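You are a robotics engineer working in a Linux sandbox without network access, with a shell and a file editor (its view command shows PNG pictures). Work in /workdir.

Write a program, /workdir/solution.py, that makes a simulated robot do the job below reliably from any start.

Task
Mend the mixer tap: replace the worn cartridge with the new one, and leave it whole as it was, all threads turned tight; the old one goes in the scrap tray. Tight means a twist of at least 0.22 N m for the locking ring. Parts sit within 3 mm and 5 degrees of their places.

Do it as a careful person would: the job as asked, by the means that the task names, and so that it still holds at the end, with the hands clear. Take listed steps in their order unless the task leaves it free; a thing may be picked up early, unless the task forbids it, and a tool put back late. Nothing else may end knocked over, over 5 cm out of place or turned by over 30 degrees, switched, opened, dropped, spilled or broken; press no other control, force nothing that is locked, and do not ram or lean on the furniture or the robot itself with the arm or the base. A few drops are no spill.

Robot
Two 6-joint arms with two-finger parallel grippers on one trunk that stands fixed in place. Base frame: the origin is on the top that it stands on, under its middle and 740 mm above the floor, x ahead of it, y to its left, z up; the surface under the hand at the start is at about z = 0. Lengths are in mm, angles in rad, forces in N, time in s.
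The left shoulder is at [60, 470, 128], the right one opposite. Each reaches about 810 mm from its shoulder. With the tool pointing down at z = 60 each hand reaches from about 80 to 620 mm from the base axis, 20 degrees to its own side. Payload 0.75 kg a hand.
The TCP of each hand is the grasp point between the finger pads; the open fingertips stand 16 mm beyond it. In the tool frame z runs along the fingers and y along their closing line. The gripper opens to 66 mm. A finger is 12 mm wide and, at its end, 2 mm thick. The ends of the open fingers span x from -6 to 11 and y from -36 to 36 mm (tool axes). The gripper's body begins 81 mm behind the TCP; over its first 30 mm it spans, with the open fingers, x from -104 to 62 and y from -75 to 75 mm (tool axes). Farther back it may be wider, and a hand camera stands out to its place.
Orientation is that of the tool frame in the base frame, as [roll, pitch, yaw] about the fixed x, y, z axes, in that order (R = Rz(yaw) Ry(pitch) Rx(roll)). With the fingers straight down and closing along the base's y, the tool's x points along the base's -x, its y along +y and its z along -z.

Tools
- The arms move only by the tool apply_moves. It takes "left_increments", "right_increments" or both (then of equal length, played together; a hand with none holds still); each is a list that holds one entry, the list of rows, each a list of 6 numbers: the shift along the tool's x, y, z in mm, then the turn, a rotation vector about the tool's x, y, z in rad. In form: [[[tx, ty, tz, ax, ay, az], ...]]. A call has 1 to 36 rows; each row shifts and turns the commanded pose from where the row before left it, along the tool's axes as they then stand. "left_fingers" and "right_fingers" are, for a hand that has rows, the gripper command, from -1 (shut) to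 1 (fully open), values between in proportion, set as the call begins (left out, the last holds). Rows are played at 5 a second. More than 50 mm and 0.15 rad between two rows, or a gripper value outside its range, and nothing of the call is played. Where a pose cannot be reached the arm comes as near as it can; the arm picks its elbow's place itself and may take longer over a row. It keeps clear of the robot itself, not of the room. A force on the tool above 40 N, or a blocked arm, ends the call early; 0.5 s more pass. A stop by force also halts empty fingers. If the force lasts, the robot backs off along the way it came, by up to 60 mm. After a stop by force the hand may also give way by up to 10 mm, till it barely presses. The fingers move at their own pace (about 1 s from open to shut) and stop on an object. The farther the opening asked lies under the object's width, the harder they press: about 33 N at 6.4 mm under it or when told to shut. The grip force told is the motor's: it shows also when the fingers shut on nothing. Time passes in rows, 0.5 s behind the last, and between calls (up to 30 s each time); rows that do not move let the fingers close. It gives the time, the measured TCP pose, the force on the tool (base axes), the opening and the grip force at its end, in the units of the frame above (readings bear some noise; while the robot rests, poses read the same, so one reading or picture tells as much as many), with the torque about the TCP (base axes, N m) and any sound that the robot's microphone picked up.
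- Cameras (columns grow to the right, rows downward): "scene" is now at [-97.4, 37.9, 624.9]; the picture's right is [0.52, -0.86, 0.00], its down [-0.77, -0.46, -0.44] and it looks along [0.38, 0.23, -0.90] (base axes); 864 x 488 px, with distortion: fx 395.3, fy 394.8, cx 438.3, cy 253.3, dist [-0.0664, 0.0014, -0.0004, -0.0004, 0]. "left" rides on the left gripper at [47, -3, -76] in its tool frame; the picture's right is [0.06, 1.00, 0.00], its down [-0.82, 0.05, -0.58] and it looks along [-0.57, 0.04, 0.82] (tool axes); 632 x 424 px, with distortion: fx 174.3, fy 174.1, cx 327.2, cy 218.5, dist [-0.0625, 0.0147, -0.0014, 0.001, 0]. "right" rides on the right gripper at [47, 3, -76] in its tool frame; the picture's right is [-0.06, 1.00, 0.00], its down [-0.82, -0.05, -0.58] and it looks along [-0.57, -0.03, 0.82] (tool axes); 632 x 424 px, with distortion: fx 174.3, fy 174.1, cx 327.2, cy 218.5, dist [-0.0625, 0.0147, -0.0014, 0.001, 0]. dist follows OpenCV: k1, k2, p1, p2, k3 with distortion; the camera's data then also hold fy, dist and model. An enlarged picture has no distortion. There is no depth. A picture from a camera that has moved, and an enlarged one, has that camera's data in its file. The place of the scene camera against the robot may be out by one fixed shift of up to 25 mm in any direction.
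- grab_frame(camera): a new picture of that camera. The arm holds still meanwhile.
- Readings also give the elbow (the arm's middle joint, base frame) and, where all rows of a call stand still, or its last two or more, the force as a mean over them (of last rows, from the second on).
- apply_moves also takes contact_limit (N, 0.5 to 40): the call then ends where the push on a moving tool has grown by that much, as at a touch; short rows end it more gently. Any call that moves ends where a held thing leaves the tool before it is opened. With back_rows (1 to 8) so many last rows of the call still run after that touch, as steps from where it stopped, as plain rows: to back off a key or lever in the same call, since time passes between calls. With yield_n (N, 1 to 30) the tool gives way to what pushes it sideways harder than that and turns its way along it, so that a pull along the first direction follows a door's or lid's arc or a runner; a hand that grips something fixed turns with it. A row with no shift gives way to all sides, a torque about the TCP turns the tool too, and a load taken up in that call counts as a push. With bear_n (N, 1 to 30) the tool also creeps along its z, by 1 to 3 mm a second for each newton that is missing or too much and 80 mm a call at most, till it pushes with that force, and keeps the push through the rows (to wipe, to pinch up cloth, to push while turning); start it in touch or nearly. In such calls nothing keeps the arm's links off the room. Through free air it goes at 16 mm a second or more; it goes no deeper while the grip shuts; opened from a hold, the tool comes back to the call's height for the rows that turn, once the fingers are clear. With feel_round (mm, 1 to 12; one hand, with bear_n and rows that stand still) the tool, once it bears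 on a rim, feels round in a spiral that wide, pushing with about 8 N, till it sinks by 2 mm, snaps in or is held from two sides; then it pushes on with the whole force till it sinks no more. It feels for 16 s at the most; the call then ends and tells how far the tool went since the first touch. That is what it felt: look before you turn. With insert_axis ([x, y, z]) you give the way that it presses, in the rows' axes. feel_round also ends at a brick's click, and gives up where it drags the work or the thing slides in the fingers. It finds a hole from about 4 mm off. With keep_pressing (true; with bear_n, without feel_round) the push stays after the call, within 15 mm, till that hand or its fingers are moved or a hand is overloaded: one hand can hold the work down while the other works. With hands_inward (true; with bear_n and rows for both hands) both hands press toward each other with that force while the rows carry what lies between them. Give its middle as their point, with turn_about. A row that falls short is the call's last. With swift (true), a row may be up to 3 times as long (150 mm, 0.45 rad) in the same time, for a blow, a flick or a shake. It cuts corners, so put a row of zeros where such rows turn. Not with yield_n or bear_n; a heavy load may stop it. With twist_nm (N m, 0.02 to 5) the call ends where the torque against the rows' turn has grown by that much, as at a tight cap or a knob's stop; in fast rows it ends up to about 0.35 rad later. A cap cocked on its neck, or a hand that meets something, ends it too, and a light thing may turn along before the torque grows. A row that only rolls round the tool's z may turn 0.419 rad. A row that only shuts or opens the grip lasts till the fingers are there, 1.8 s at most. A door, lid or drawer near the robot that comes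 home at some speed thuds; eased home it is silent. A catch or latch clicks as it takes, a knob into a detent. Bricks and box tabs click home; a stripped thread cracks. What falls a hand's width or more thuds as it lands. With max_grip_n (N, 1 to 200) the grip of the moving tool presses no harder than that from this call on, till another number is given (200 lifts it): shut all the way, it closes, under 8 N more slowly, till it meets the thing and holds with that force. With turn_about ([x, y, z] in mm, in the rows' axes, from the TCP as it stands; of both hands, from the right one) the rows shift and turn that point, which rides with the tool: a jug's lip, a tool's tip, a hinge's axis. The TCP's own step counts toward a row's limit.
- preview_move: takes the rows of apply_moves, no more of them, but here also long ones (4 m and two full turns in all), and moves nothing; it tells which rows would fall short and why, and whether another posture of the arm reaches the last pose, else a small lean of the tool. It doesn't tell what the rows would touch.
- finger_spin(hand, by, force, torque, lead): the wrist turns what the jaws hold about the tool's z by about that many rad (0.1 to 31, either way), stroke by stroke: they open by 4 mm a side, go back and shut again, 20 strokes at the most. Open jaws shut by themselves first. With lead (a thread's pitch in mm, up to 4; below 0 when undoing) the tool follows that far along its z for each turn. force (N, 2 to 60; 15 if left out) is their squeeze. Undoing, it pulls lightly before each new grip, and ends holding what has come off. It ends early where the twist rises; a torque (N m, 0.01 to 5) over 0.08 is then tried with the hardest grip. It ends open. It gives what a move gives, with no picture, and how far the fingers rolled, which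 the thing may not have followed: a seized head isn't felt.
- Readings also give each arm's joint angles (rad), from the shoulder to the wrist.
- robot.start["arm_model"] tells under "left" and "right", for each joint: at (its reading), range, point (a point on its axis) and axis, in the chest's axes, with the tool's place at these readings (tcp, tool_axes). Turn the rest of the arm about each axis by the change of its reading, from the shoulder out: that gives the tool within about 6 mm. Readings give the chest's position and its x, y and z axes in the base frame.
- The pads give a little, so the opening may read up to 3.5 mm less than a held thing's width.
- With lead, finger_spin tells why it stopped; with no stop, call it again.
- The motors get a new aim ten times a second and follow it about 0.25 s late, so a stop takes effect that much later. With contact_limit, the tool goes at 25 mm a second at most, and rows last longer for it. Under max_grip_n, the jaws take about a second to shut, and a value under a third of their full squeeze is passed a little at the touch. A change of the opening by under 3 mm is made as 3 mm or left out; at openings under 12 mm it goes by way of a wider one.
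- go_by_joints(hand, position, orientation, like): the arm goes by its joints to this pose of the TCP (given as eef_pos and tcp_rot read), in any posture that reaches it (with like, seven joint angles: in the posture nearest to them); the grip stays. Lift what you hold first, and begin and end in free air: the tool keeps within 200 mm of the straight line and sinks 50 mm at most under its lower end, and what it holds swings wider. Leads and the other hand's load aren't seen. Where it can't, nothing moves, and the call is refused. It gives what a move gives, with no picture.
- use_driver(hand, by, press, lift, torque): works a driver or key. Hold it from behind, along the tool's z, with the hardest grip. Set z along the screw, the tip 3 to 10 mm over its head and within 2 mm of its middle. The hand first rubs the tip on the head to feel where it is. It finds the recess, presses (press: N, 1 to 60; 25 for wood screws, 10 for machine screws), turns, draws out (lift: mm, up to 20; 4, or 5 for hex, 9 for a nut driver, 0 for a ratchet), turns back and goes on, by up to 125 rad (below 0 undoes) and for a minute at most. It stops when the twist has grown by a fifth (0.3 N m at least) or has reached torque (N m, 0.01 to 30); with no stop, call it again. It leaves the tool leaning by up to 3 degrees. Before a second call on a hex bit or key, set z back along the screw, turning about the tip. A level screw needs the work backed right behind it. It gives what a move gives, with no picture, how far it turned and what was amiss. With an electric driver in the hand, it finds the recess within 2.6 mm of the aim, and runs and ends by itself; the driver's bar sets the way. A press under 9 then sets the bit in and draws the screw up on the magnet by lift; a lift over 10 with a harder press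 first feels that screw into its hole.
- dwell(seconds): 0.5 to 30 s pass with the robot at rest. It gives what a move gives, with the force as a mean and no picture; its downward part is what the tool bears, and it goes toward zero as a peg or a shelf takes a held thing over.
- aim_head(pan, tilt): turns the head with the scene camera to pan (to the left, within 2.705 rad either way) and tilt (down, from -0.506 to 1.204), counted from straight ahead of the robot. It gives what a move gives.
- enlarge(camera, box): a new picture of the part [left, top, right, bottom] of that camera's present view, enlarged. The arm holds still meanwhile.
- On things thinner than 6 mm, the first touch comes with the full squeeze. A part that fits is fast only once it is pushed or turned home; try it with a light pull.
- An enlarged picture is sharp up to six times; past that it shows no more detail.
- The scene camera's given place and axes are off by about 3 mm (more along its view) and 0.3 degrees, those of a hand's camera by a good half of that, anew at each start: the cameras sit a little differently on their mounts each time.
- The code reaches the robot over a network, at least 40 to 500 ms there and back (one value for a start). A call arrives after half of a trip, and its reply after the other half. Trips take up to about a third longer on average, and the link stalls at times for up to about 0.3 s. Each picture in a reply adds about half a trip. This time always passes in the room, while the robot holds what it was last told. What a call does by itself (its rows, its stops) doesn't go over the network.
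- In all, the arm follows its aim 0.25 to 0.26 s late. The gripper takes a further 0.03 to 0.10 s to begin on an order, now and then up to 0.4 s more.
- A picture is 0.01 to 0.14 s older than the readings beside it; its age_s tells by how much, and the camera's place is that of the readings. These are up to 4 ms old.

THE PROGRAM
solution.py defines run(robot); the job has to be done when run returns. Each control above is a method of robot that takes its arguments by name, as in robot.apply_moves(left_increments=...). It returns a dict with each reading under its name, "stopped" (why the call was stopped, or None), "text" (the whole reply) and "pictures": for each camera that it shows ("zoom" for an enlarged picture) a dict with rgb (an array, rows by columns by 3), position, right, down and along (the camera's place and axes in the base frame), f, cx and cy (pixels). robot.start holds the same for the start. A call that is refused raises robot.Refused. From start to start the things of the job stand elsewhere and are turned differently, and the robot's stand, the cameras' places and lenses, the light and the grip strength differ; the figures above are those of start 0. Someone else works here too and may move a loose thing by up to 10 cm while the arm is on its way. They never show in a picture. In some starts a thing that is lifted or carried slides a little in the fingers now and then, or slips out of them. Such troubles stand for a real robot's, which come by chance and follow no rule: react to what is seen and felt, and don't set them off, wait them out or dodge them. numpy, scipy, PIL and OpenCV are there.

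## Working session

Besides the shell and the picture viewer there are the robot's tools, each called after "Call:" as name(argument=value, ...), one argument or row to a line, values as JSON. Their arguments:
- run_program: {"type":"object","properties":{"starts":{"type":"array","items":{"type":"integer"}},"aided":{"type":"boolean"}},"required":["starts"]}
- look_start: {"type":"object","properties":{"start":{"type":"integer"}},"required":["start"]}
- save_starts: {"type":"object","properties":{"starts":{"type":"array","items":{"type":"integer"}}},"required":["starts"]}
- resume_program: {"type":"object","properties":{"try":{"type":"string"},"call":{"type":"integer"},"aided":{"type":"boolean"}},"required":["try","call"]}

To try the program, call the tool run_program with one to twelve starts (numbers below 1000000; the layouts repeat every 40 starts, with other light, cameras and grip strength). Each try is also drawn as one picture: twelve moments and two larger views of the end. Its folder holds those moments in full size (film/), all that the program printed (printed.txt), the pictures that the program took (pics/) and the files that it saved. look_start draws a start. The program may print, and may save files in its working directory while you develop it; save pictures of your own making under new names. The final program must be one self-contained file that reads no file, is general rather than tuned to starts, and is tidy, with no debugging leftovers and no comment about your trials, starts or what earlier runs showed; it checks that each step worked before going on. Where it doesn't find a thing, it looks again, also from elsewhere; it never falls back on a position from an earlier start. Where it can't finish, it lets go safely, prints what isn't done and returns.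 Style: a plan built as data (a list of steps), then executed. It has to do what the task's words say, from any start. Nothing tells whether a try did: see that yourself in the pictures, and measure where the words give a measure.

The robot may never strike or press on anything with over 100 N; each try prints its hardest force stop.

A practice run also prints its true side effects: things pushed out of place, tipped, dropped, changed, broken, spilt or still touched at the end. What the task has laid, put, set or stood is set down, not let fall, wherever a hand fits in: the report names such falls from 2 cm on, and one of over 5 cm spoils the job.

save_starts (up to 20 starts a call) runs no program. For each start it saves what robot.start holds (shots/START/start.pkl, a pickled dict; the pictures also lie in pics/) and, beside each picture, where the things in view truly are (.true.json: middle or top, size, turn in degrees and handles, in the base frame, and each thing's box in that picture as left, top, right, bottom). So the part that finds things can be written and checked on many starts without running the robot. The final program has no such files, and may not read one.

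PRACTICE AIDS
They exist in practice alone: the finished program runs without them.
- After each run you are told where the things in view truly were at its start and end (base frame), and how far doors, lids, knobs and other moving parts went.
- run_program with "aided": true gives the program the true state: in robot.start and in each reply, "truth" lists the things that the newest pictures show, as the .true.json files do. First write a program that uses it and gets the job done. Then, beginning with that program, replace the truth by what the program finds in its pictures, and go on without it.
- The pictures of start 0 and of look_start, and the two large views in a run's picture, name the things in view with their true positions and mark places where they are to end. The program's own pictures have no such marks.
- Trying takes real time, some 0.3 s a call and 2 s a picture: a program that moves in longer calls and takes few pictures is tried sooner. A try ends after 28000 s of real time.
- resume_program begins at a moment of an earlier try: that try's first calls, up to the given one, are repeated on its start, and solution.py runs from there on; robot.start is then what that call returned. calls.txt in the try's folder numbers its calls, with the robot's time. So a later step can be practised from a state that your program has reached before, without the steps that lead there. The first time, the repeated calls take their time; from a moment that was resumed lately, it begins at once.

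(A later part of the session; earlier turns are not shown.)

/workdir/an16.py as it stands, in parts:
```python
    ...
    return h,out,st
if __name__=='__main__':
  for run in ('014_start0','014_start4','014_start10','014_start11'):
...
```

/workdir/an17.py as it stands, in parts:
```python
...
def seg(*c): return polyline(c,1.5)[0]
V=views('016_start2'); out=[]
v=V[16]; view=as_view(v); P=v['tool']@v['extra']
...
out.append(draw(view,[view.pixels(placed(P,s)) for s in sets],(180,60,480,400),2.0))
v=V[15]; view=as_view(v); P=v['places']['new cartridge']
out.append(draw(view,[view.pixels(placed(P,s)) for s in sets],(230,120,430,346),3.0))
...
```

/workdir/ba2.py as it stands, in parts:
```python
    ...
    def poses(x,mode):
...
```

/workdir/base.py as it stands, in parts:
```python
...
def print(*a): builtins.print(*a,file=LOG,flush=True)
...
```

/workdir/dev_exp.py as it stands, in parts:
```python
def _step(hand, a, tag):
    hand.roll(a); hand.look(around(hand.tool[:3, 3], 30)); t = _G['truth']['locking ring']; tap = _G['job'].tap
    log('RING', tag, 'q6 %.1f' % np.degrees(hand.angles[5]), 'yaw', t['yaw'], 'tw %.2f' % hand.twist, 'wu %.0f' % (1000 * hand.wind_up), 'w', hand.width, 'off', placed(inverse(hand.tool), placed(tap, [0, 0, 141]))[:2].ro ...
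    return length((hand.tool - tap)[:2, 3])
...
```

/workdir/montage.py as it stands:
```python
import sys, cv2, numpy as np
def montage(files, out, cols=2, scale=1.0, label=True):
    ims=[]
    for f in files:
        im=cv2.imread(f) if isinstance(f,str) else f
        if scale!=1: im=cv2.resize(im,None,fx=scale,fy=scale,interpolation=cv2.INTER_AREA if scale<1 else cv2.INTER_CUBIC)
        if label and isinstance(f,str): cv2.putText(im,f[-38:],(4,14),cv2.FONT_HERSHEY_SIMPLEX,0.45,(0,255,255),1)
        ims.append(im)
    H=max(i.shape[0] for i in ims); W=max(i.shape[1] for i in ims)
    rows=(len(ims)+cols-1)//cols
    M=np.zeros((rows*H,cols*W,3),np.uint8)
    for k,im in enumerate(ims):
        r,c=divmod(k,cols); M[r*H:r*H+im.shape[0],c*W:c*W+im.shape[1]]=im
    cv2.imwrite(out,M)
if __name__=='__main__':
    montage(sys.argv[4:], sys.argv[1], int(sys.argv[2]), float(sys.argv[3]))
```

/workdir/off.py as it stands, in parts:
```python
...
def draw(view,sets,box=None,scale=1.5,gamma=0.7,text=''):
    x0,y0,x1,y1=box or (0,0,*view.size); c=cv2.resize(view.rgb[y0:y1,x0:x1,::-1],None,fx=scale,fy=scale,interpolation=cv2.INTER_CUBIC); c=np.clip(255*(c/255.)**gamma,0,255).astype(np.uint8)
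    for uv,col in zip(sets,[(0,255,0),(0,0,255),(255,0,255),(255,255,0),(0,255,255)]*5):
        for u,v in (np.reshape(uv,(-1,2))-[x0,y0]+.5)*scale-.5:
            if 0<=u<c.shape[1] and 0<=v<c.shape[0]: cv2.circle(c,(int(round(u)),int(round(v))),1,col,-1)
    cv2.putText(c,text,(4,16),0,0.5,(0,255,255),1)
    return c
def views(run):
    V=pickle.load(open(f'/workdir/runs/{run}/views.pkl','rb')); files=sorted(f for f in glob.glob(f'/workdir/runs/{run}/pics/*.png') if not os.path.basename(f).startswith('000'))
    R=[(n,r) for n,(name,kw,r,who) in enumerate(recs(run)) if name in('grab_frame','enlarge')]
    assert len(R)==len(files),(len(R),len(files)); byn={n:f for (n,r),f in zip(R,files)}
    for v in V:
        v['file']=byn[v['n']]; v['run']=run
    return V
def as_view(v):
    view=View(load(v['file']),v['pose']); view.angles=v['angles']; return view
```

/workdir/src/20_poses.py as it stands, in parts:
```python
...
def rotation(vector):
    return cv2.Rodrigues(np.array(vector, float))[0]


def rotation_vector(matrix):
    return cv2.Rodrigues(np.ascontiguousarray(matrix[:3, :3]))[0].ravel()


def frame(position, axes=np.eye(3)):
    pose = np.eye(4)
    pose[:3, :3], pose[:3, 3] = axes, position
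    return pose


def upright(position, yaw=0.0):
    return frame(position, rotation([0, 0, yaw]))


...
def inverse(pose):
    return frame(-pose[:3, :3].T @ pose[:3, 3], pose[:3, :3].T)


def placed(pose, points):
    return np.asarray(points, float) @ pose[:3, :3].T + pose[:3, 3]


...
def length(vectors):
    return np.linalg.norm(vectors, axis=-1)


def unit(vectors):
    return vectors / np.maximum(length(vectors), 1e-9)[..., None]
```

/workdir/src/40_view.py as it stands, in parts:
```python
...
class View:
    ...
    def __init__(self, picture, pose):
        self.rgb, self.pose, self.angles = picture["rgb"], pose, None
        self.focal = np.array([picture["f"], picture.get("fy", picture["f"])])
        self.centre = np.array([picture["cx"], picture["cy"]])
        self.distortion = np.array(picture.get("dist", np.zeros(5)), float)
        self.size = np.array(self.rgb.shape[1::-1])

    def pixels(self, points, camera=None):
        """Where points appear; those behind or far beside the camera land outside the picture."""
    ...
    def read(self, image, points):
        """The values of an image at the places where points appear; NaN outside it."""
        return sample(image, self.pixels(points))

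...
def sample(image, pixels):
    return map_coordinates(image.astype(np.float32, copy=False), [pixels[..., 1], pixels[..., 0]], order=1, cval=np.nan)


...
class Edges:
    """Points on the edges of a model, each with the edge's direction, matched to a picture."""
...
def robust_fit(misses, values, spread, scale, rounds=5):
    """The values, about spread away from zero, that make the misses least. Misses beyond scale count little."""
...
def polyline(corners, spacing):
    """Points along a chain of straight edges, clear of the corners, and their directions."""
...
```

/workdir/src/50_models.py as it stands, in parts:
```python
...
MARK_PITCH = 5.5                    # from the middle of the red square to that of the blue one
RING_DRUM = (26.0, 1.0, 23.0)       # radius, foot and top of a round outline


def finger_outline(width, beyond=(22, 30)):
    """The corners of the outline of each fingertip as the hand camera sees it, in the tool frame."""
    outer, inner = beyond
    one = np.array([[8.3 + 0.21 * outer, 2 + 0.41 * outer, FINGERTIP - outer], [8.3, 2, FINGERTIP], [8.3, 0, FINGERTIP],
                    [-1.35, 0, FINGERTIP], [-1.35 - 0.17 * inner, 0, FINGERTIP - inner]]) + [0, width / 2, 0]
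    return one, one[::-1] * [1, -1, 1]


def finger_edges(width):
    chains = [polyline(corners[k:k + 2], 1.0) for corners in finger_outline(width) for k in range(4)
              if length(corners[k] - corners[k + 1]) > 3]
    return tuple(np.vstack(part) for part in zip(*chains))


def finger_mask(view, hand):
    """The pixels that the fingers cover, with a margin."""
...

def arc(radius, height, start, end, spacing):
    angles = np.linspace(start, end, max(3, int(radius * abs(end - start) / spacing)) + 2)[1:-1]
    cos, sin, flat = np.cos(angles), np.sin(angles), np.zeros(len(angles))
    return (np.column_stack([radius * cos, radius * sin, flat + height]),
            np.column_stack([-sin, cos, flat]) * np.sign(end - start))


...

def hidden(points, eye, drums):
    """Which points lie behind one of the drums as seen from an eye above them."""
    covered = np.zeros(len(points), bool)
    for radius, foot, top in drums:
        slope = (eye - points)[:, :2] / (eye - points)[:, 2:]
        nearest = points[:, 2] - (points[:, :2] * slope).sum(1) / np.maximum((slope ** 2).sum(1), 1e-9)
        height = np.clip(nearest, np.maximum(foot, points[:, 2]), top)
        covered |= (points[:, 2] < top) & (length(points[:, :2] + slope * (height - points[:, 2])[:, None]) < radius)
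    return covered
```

View /workdir/v/a.png

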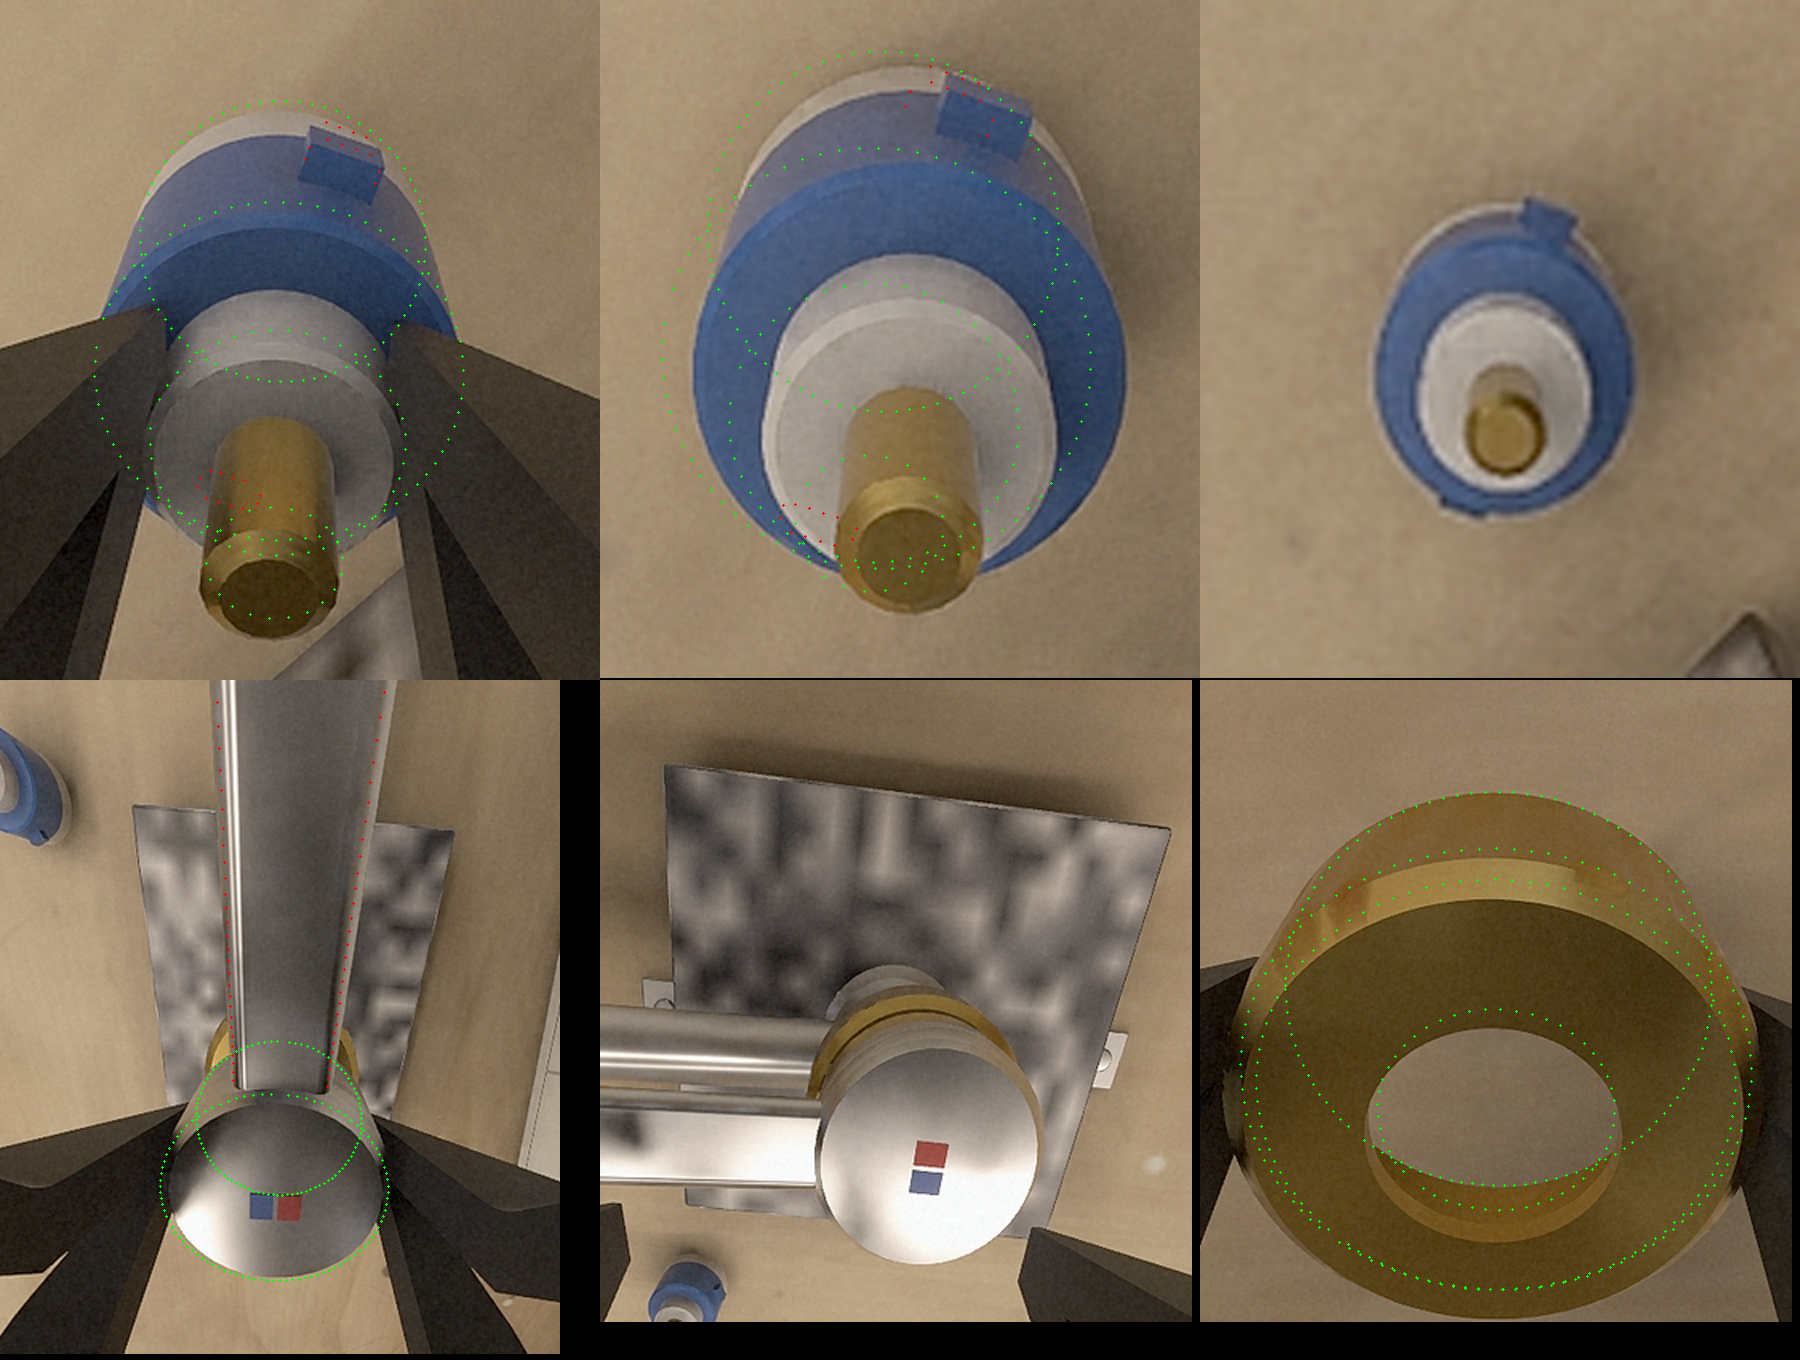

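```bash
cd /workdir && cat > src/58_match.py <<'E'
# ---------------------------------------------------------------- finding parts in pictures

def nudged(pose, values):
    """A pose shifted and turned along its own axes."""
    return pose @ frame(values[:3], rotation(values[3:]))


def lattice(*axes):
    return np.stack(np.meshgrid(*axes), -1).reshape(-1, len(axes))


def span(reach, step):
    return np.arange(-int(reach / step), int(reach / step) + 1) * step


class Match:
    """Lays the outline of a part over a picture."""

    def __init__(self, view, part):
        self.view, self.part = view, part
        log = np.log(view.rgb.astype(np.float32) + 12)
        self.channels = [log[..., 1], 1.5 * (log[..., 0] - log[..., 1]), 1.5 * (log[..., 1] - log[..., 2])]

    def grain(self, pose):
        """The size of a pixel at the part."""
        return length(placed(pose, [0, 0, self.part.height / 2]) - self.view.pose[:3, 3]) / self.view.focal[0]

    def visible(self, pose, edges):
        camera = inverse(pose) @ self.view.pose
        points, tangents = edges
        clear = ~hidden(points, camera[:3, 3], self.part.drums) & (sample(self.view.covered, self.view.pixels(points, camera)) == 0)
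        return points[clear], tangents[clear]

    def _steps(self, blur):
        """The squares and the product of the picture's slopes along its rows and columns."""
        smooth = [cv2.GaussianBlur(channel, (0, 0), blur) for channel in self.channels]
        down, right = np.array([np.gradient(channel) for channel in smooth]).transpose(1, 0, 2, 3) * 2.5 * blur
        return np.dstack([(right * right).sum(0), (right * down).sum(0), (down * down).sum(0)])

    def _worth(self, steps, points, tangents):
        """For each point, from -1 to 1, how well the picture shows an edge that runs its way."""
        pixels = self.view.pixels(points)
        x, y = np.moveaxis(unit(self.view.pixels(points + 0.1 * tangents) - pixels), -1, 0)
        column, row = np.moveaxis(np.clip(pixels.round().astype(int), 0, self.view.size - 1), -1, 0)
        xx, xy, yy = np.moveaxis(steps[row, column], -1, 0)
        across, along = np.sqrt(np.abs([xx * y * y - 2 * xy * x * y + yy * x * x, xx * x * x + 2 * xy * x * y + yy * y * y]))
        return (across - along) / (across + along + 0.15) * (self.view.covered[row, column] == 0)

    def best_place(self, pose, poses, step, bonus=0.0):
        """Of these poses near pose, about step apart, the one at which the round edges fit best."""
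        points, tangents = self.visible(pose, self.part.circles)
        turns = np.swapaxes(poses[:, :3, :3], 1, 2)
        steps = self._steps(max(1.0, 0.5 * step / self.grain(pose)))
        worth = self._worth(steps, points @ turns + poses[:, None, :3, 3], tangents @ turns)
        return poses[(worth.sum(1) / max(len(points), 1) + bonus).argmax()]

    def best_turn(self, pose, reach):
        """The pose turned about its axis so that the straight edges fit best."""
        steps, best = self._steps(max(1.0, 0.25 / self.grain(pose))), (-np.inf, pose)
        for yaw in span(reach, 0.02) if len(self.part.lines[0]) else []:
            turned = pose @ upright([0, 0, 0], yaw)
            points, tangents = self.visible(turned, self.part.lines)
            worth = self._worth(steps, placed(turned, points), tangents @ turned[:3, :3].T).sum() / np.sqrt(len(points) + 10)
            best = max(best, (worth, turned), key=lambda option: option[0])
        return best[1]

    def refine(self, pose, spread, loosest=0.7):
        """The pose that fits best, about spread away along the part's axes, and the share of the outline that it explains."""
        def misses(values):
            return edges.misses(inverse(nudged(pose, values)) @ self.view.pose)

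        values = np.zeros(6)
        outline = [np.vstack(both) for both in zip(self.part.circles, self.part.lines)]
        for reach in np.maximum(np.array([loosest, 0.6, 0.4]) / self.grain(pose), 2).round():
            points, tangents = self.visible(nudged(pose, values), outline)
            if len(points) < 25:
                return pose, 0.0
            edges = Edges(self.view, inverse(nudged(pose, values)) @ self.view.pose, points, tangents, self.channels, reach, 0.06)
            values = robust_fit(misses, values, np.array(spread, float), reach / 3)
        return nudged(pose, values), np.sum(np.abs(misses(values)) < max(1.0, 0.25 / self.grain(pose))) / len(points)
E
python3 - <<'E'
p='src/50_models.py'; s=open(p).read()
a=s.index('def arc('); b=s.index('def hidden(')
s=s[:a]+'''def circles(*sizes):
    """Points on level circles, given by radius and height, and their directions."""
    rings = [(radius, height, angle) for radius, height in sizes
             for angle in np.linspace(0, 2 * np.pi, int(2 * radius) + 24, endpoint=False)]
    radius, height, angle = np.array(rings).T
    cos, sin = np.cos(angle), np.sin(angle)
    return np.column_stack([radius * cos, radius * sin, height]), np.column_stack([-sin, cos, 0 * cos])


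def lines(spacing, *chains):
    return tuple(np.vstack(part) for part in zip(NO_EDGES, *(polyline(corners, spacing) for corners in chains)))


'''+s[b:]
s=s.replace('RING_DRUM = (26.0, 1.0, 23.0)       # radius, foot and top of a round outline\n','NO_EDGES = (np.zeros((0, 3)), np.zeros((0, 3)))\n')
s=s.replace('''    chains = [polyline(corners[k:k + 2], 1.0) for corners in finger_outline(width) for k in range(4)
              if length(corners[k] - corners[k + 1]) > 3]
    return tuple(np.vstack(part) for part in zip(*chains))
''','''    return lines(1.0, *(corners[k:k + 2] for corners in finger_outline(width) for k in (0, 2, 3)))
''')
s=s.replace('"""Which points lie behind one of the drums as seen from an eye above them."""','"""Which points lie behind one of the drums (radius, foot, top) as seen from an eye above them."""')
open(p,'w').write(s)
p='src/40_view.py'; s=open(p).read()
s=s.replace('''        self.size = np.array(self.rgb.shape[1::-1])
''','''        self.size = np.array(self.rgb.shape[1::-1])
        self.covered = np.zeros(self.rgb.shape[:2], np.uint8)       # by the fingers
''')
open(p,'w').write(s)
E
cat > an18.py <<'E'
from off import *
class P: pass
def cart(d):
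    p=P(); p.height=68; p.drums=[(17.2,0,d[1]-0.1),(10.7,d[1],d[5]-0.1),(4.7,d[5],d[7]-0.1)]
    p.circles=circles((17.5,d[0]),(17.5,d[1]),(d[2],d[3]),(d[4],d[5]),(d[6],d[7]),(d[6],d[8]))
    w,r,z=d[9:12]
    p.lines=lines(0.6,*[[[-w,s*17.4,z],[-w,s*r,z],[w,s*r,z],[w,s*17.4,z]] for s in (1,-1)]); return p
def ring(d):
    p=P(); p.height=24; p.drums=[(25.7,d[0],d[1]-.1)]; p.circles=circles((26,d[0]),(26,d[1]),(d[2],d[5]),(d[3],d[5])); p.lines=NO_EDGES; return p
class H: pass
def prep(v):
    view=as_view(v); h=H(); h.width=v['width']; h.mount=v['mount']; view.covered=finger_mask(view,h); return view
def run(make,d,items,free,names,tag):
    d=np.array(d,float); data=[]
    for v in items:
        view=prep(v); held=v['extra'] is not None
        pose=v['tool']@v['extra'] if held else v['places'][names]
        m=Match(view,make(d)); g=lattice(span(7,0.7),span(7,0.7),[0]); pose=m.best_place(pose,np.array([frame(x)@pose for x in g]),0.7); pose=m.best_turn(pose,0.2)
        data.append([view,pose,held,v])
    for it in range(5):
        E=[]
        for x in data:
            m=Match(x[0],make(d)); x[1],share=m.refine(x[1],[3,3,2,.03,.03,.1] if x[2] else [3,3,1,.005,.005,.1],1.0); x[4:]=[share]
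        part=make(d); allp=np.vstack([part.circles[0],part.lines[0]]); allt=np.vstack([part.circles[1],part.lines[1]])
        for view,pose,held,v,share in data:
            cam=inverse(pose)@view.pose; m=Match(view,part); vis=~hidden(allp,cam[:3,3],part.drums)&(sample(view.covered,view.pixels(allp,cam))==0)
            e=Edges(view,cam,allp[vis],allt[vis],m.channels,max(3,round((1.0 if it<3 else 0.5)/m.grain(pose))),0.06); E.append((e,np.flatnonzero(vis)[e.found]))
        def build(dd):
            out=allp.copy()
            for k in free:
                d2=d.copy(); d2[k]+=1e-5; q=make(d2); q=np.vstack([q.circles[0],q.lines[0]]); out+=(q-allp)/1e-5*(dd[k]-d[k])
            return out
        D=[ (lambda q:(np.vstack([q.circles[0],q.lines[0]])-allp)/1e-6)(make(d+1e-6*np.eye(len(d))[k])) for k in free]
        def res(x):
            pts=allp+sum(a*b for a,b in zip(x,D)); out=[]
            for k,((e,idx),(view,pose,held,v,sh)) in enumerate(zip(E,data)):
                val=x[len(free)+6*k:][:6]; e.points=pts[idx]; out+= [e.misses(inverse(nudged(pose,val*[1,1,1,.01,.01,.01]))@view.pose), val*([.01,.01,.01,.01,.01,.01] if held else [.01,.01,2,2,2,.01])]
            return np.concatenate(out)
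        f=least_squares(res,np.zeros(len(free)+6*len(data)),loss='cauchy',f_scale=0.7,max_nfev=8); d[free]+=f.x[:len(free)]
        for k,x in enumerate(data): x[1]=nudged(x[1],f.x[len(free)+6*k:][:6]*[1,1,1,.01,.01,.01])
        print(d,np.array([x[4] for x in data]))
    out=[]; part=make(d)
    for view,pose,held,v,share in data:
        print(v['who'],(inverse(v['tool']@v['extra'])@pose)[:3,3] if held else pose[:3,3],np.degrees(rotation_vector(inverse(v['tool']@v['extra'] if held else v['places'][names])@pose)))
        m=Match(view,part); uv=[view.pixels(placed(pose,m.visible(pose,e)[0])) for e in (part.circles,part.lines)]; c=np.vstack(uv); lo=np.maximum(c.min(0)-15,0).astype(int); hi=np.minimum(c.max(0)+15,view.size).astype(int)
        out.append(draw(view,uv,(*lo,*hi),430/(hi-lo).max()))
    montage(out[:8],f'v/{tag}.png',4)
if __name__=='__main__':
    V=views('016_start2'); W=views('016_start4'); X=views('016_start10')
    run(cart,[7.5,36.4,11,37.6,11,48.8,5,67,49.8,3.6,20.5,27.3],[V[14],V[15],V[16],V[17],W[15],W[16],W[17],W[18],X[14],X[15]],[0,1,2,3,4,5,6,8,9,10,11],'new cartridge','a')
    run(ring,[1,22,24,12,0,24],[V[8],V[20],V[21],V[22],V[23],W[21],W[22],W[24],W[9],X[8]],[0,1,2,3],'locking ring','b')
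    montage(['v/a.png','v/b.png'],'v/a.png',1,label=False)
E
time python3 an18.py
```

```text
[ 8.97 36.86 11.13 38.22 11.09 49.28  4.92 67.   50.39  3.58 20.86 27.72] [0.86 0.86 0.62 0.59 0.82 0.49 0.48 0.44 0.81 0.56]
[12.29 37.36 11.08 38.49 11.05 49.49  4.9  67.   50.56  3.54 20.77 28.25] [0.87 0.96 0.86 0.82 0.89 0.82 0.57 0.47 0.83 0.81]
[12.58 37.48 11.07 38.58 11.05 49.53  4.9  67.   50.59  3.53 20.75 28.39] [0.88 0.96 0.88 0.9  0.89 0.92 0.81 0.4  0.89 0.91]
[12.73 37.53 11.07 38.61 11.05 49.53  4.9  67.   50.62  3.53 20.75 28.46] [0.88 0.96 0.89 0.9  0.9  0.92 0.82 0.44 0.9  0.91]
[12.81 37.56 11.07 38.63 11.06 49.55  4.9  67.   50.63  3.53 20.74 28.5 ] [0.88 0.96 0.9  0.9  0.9  0.92 0.82 0.45 0.9  0.92]
fit_new/pick/sight [190.91 107.37   1.92] [-0.08 -0.06  0.49]
fit_new/pick/sight [191.94 107.2    2.54] [-0.05  0.07  0.34]
fit_new/in_hand [ 0.24 -0.01  2.75] [-0.05  0.1   0.15]
fit_new/bring_over/in_hand [-1.1  -0.97  0.84] [-0.26  0.36  0.22]
fit_new/pick/sight [ 87.64 108.98   3.31] [-0.2  -0.15 -1.03]
fit_new/pick/sight [ 87.44 109.22   4.07] [ 0.06  0.09 -0.53]
fit_new/in_hand [-0.52 -0.87  4.99] [-0.41 -0.08  0.41]
fit_new/bring_over/in_hand [1.99 2.23 0.96] [ 0.79  0.65 -0.38]
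fit_new/pick/sight [189.31 197.8    1.79] [0.03 0.42 1.  ]
fit_new/pick/sight [189.45 197.64   2.63] [-0.06  0.02  1.04]
[ 1.9  21.97 24.13 11.9   0.   24.  ] [0.56 0.52 0.48 0.47 0.51 0.77 0.42 0.41 0.37 0.43]
[ 3.02 21.98 24.24 11.87  0.   24.  ] [0.58 0.67 0.52 0.52 0.55 0.92 0.45 0.48 0.38 0.48]
[ 3.62 21.92 24.27 11.86  0.   24.  ] [0.6  0.67 0.49 0.51 0.55 0.93 0.47 0.5  0.39 0.56]
[ 3.89 21.99 24.34 11.89  0.   24.  ] [0.58 0.67 0.5  0.55 0.57 0.93 0.45 0.5  0.39 0.55]
[ 4.11 21.97 24.36 11.9   0.   24.  ] [0.59 0.69 0.52 0.56 0.56 0.92 0.47 0.49 0.43 0.55]
remove_ring/in_hand [-2.23 -0.2   1.33] [ 0.23 -1.05  1.91]
fit_ring/pick/sight [438.98 387.89  10.55] [-0.39  0.08 -2.34]
fit_ring/pick/sight [444.33 388.87  -0.05] [ 0.16  1.82 -0.49]
fit_ring/in_hand [2.59 2.45 1.43] [-0.52  0.41 -2.75]
fit_ring/bring_over/in_hand [2.29 3.85 1.22] [0.23 0.15 1.9 ]
fit_ring/pick/sight [-60.87 228.78   4.64] [-0.03 -0.69 -5.31]
fit_ring/pick/sight [-59.88 226.2   -0.28] [0.54 1.51 2.9 ]
fit_ring/bring_over/in_hand [1.08 2.35 1.53] [-0.19  0.01 -9.89]
remove_ring/in_hand [-3.39 -0.41  1.81] [ 0.78 -2.59  1.93]
remove_ring/in_hand [-2.1  -0.18 -0.46] [-0.31 -1.55  0.62]
real	0m34.130s
user	0m39.493s
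sys	0m0.962s
```

View /workdir/v/a.png

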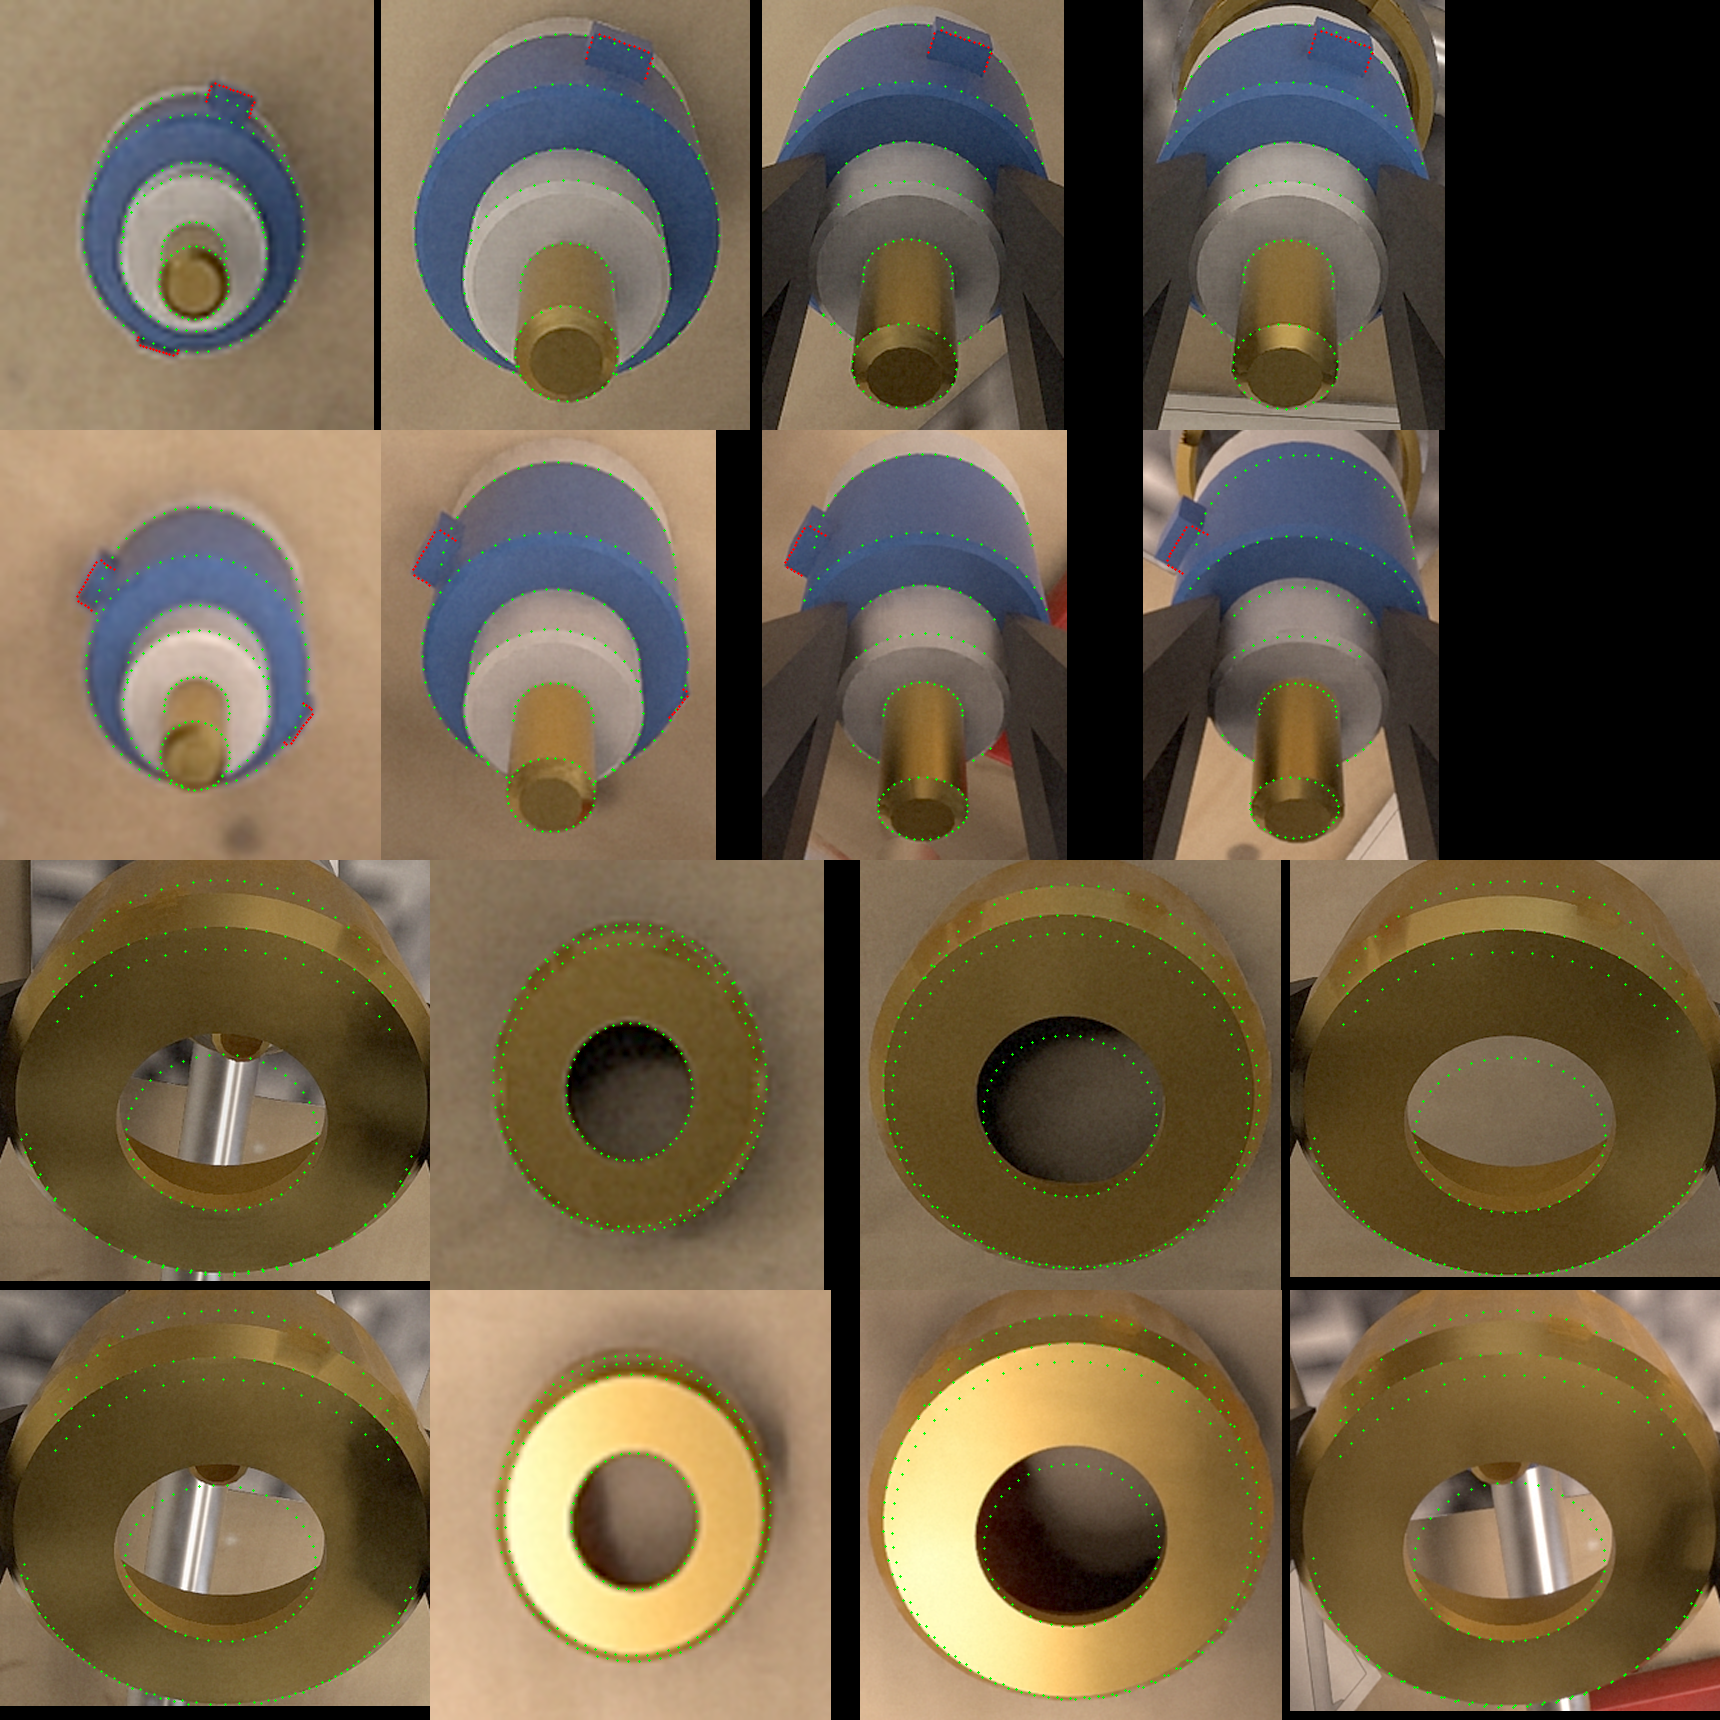

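```bash
cd /workdir && ls -la . src runs 2>/dev/null | head -100 && cat build.sh && wc -l src/*
```

```text
.:
total 268
drwxr-xr-x  8 agent agent  4096 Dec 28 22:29 .
drwxr-xr-x 22 root  root   4096 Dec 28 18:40 ..
-rw-r--r--  1 agent agent  1245 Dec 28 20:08 an1.py
-rw-r--r--  1 agent agent  1030 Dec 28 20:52 an10.py
-rw-r--r--  1 agent agent  1322 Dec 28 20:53 an11.py
-rw-r--r--  1 agent agent  1028 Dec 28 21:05 an12.py
-rw-r--r--  1 agent agent  1536 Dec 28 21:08 an13.py
-rw-r--r--  1 agent agent  1348 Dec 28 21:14 an14.py
-rw-r--r--  1 agent agent  1039 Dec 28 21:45 an15.py
-rw-r--r--  1 agent agent  2081 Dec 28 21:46 an16.py
-rw-r--r--  1 agent agent  1304 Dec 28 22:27 an17.py
-rw-r--r--  1 agent agent  3767 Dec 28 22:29 an18.py
-rw-r--r--  1 agent agent  1310 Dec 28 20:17 an2.py
-rw-r--r--  1 agent agent   590 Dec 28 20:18 an3.py
-rw-r--r--  1 agent agent  1454 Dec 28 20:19 an4.py
-rw-r--r--  1 agent agent  2178 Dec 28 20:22 an5.py
-rw-r--r--  1 agent agent  1014 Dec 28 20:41 an6.py
-rw-r--r--  1 agent agent  1779 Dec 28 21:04 an7.py
-rw-r--r--  1 agent agent  1018 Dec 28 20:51 an8.py
-rw-r--r--  1 agent agent  1021 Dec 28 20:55 an9.py
-rw-r--r--  1 agent agent  5199 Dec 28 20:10 ba.py
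-rw-r--r--  1 agent agent  1939 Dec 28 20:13 ba2.py
-rw-r--r--  1 agent agent  6005 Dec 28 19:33 base.py
-rwxr-xr-x  1 agent agent   194 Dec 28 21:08 build.sh
-rw-r--r--  1 agent agent   906 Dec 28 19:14 dev.py
-rw-r--r--  1 agent agent  1066 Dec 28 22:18 dev_exp.py
-rw-r--r--  1 agent agent  4008 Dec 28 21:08 dev_tail.py
-rw-r--r--  1 agent agent  2761 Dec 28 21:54 dev_truth.py
-rw-r--r--  1 agent agent  3070 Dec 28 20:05 exp.py
-rw-r--r--  1 agent agent  1177 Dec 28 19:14 g1.py
-rw-r--r--  1 agent agent  3128 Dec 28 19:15 g2.py
-rw-r--r--  1 agent agent  1389 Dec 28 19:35 g3.py
-rw-r--r--  1 agent agent  2910 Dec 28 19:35 g4.py
-rw-r--r--  1 agent agent   545 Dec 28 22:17 lg.py
-rw-r--r--  1 agent agent   391 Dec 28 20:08 lib.py
-rw-r--r--  1 agent agent  1509 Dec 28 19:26 model1.py
-rw-r--r--  1 agent agent   804 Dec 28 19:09 montage.py
-rw-r--r--  1 agent agent  2104 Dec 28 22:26 off.py
drwxr-xr-x  2 agent agent  4096 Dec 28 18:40 pics
-rw-r--r--  1 agent agent  1389 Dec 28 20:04 plot.py
-rw-r--r--  1 agent agent   621 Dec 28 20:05 rec.py
drwxr-xr-x 35 agent agent  4096 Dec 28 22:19 runs
-rw-r--r--  1 agent agent   522 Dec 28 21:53 sh1.py
drwxr-xr-x 22 agent agent  4096 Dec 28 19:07 shots
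-rw-r--r--  1 agent agent 66930 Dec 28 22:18 solution.py
drwxr-xr-x  2 agent agent  4096 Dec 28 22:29 src
drwxr-xr-x  3 agent agent  4096 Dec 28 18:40 start0
-rw-r--r--  1 agent agent   507 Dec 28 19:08 survey.py
drwxr-xr-x  2 agent agent  4096 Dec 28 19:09 v

runs:
total 140
drwxr-xr-x 35 agent agent 4096 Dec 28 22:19 .
drwxr-xr-x  8 agent agent 4096 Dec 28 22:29 ..
drwxr-xr-x  4 agent agent 4096 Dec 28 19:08 002_start0
drwxr-xr-x  4 agent agent 4096 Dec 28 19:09 003_start0
drwxr-xr-x  4 agent agent 4096 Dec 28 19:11 004_start1
drwxr-xr-x  4 agent agent 4096 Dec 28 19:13 005_start1
drwxr-xr-x  4 agent agent 4096 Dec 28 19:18 006_start10
drwxr-xr-x  4 agent agent 4096 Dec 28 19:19 007_start1
drwxr-xr-x  4 agent agent 4096 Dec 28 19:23 008_start1
drwxr-xr-x  4 agent agent 4096 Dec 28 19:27 009_start1
drwxr-xr-x  4 agent agent 4096 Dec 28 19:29 010_start1
drwxr-xr-x  4 agent agent 4096 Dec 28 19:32 011_start1
drwxr-xr-x  4 agent agent 4096 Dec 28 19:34 012_start1
drwxr-xr-x  4 agent agent 4096 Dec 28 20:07 013_start0
drwxr-xr-x  4 agent agent 4096 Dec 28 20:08 013_start1
drwxr-xr-x  4 agent agent 4096 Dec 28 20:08 013_start12
drwxr-xr-x  4 agent agent 4096 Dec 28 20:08 013_start4
drwxr-xr-x  4 agent agent 4096 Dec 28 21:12 014_start0
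drwxr-xr-x  4 agent agent 4096 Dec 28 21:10 014_start10
drwxr-xr-x  4 agent agent 4096 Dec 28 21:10 014_start11
drwxr-xr-x  4 agent agent 4096 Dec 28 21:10 014_start4
drwxr-xr-x  4 agent agent 4096 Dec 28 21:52 015_start0
drwxr-xr-x  4 agent agent 4096 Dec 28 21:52 015_start1
drwxr-xr-x  4 agent agent 4096 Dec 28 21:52 015_start10
drwxr-xr-x  4 agent agent 4096 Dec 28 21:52 015_start11
drwxr-xr-x  4 agent agent 4096 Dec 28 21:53 015_start4
drwxr-xr-x  4 agent agent 4096 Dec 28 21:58 016_start0
drwxr-xr-x  4 agent agent 4096 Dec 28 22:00 016_start10
drwxr-xr-x  4 agent agent 4096 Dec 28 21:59 016_start11
drwxr-xr-x  4 agent agent 4096 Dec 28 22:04 016_start2
drwxr-xr-x  4 agent agent 4096 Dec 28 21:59 016_start3
drwxr-xr-x  4 agent agent 4096 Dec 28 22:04 016_start4
drwxr-xr-x  4 agent agent 4096 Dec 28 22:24 017_start1
drwxr-xr-x  4 agent agent 4096 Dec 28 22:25 017_start2
drwxr-xr-x  4 agent agent 4096 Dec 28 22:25 017_start4

src:
total 92
drwxr-xr-x 2 agent agent  4096 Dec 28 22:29 .
drwxr-xr-x 8 agent agent  4096 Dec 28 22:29 ..
-rw-r--r-- 1 agent agent   455 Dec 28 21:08 10_head.py
-rw-r--r-- 1 agent agent  1825 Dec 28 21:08 20_poses.py
-rw-r--r-- 1 agent agent 14985 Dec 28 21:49 30_hand.py
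-rw-r--r-- 1 agent agent  9552 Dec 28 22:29 40_view.py
-rw-r--r-- 1 agent agent  3025 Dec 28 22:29 50_models.py
-rw-r--r-- 1 agent agent  6651 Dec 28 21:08 55_calib.py
#!/bin/bash
# build.sh [extra files...]: solution.py = src + extras
cd /workdir; cat src/[1-8]*.py "$@" > solution.py; python3 -m py_compile solution.py && rm -rf __pycache__; wc -l solution.py
   17 src/10_head.py
   73 src/20_poses.py
  298 src/30_hand.py
  177 src/40_view.py
   66 src/50_models.py
  131 src/55_calib.py
   24 src/57_parts.py
   80 src/58_match.py
   68 src/60_table.py
  347 src/70_job.py
   22 src/80_plan.py
 1303 total
```

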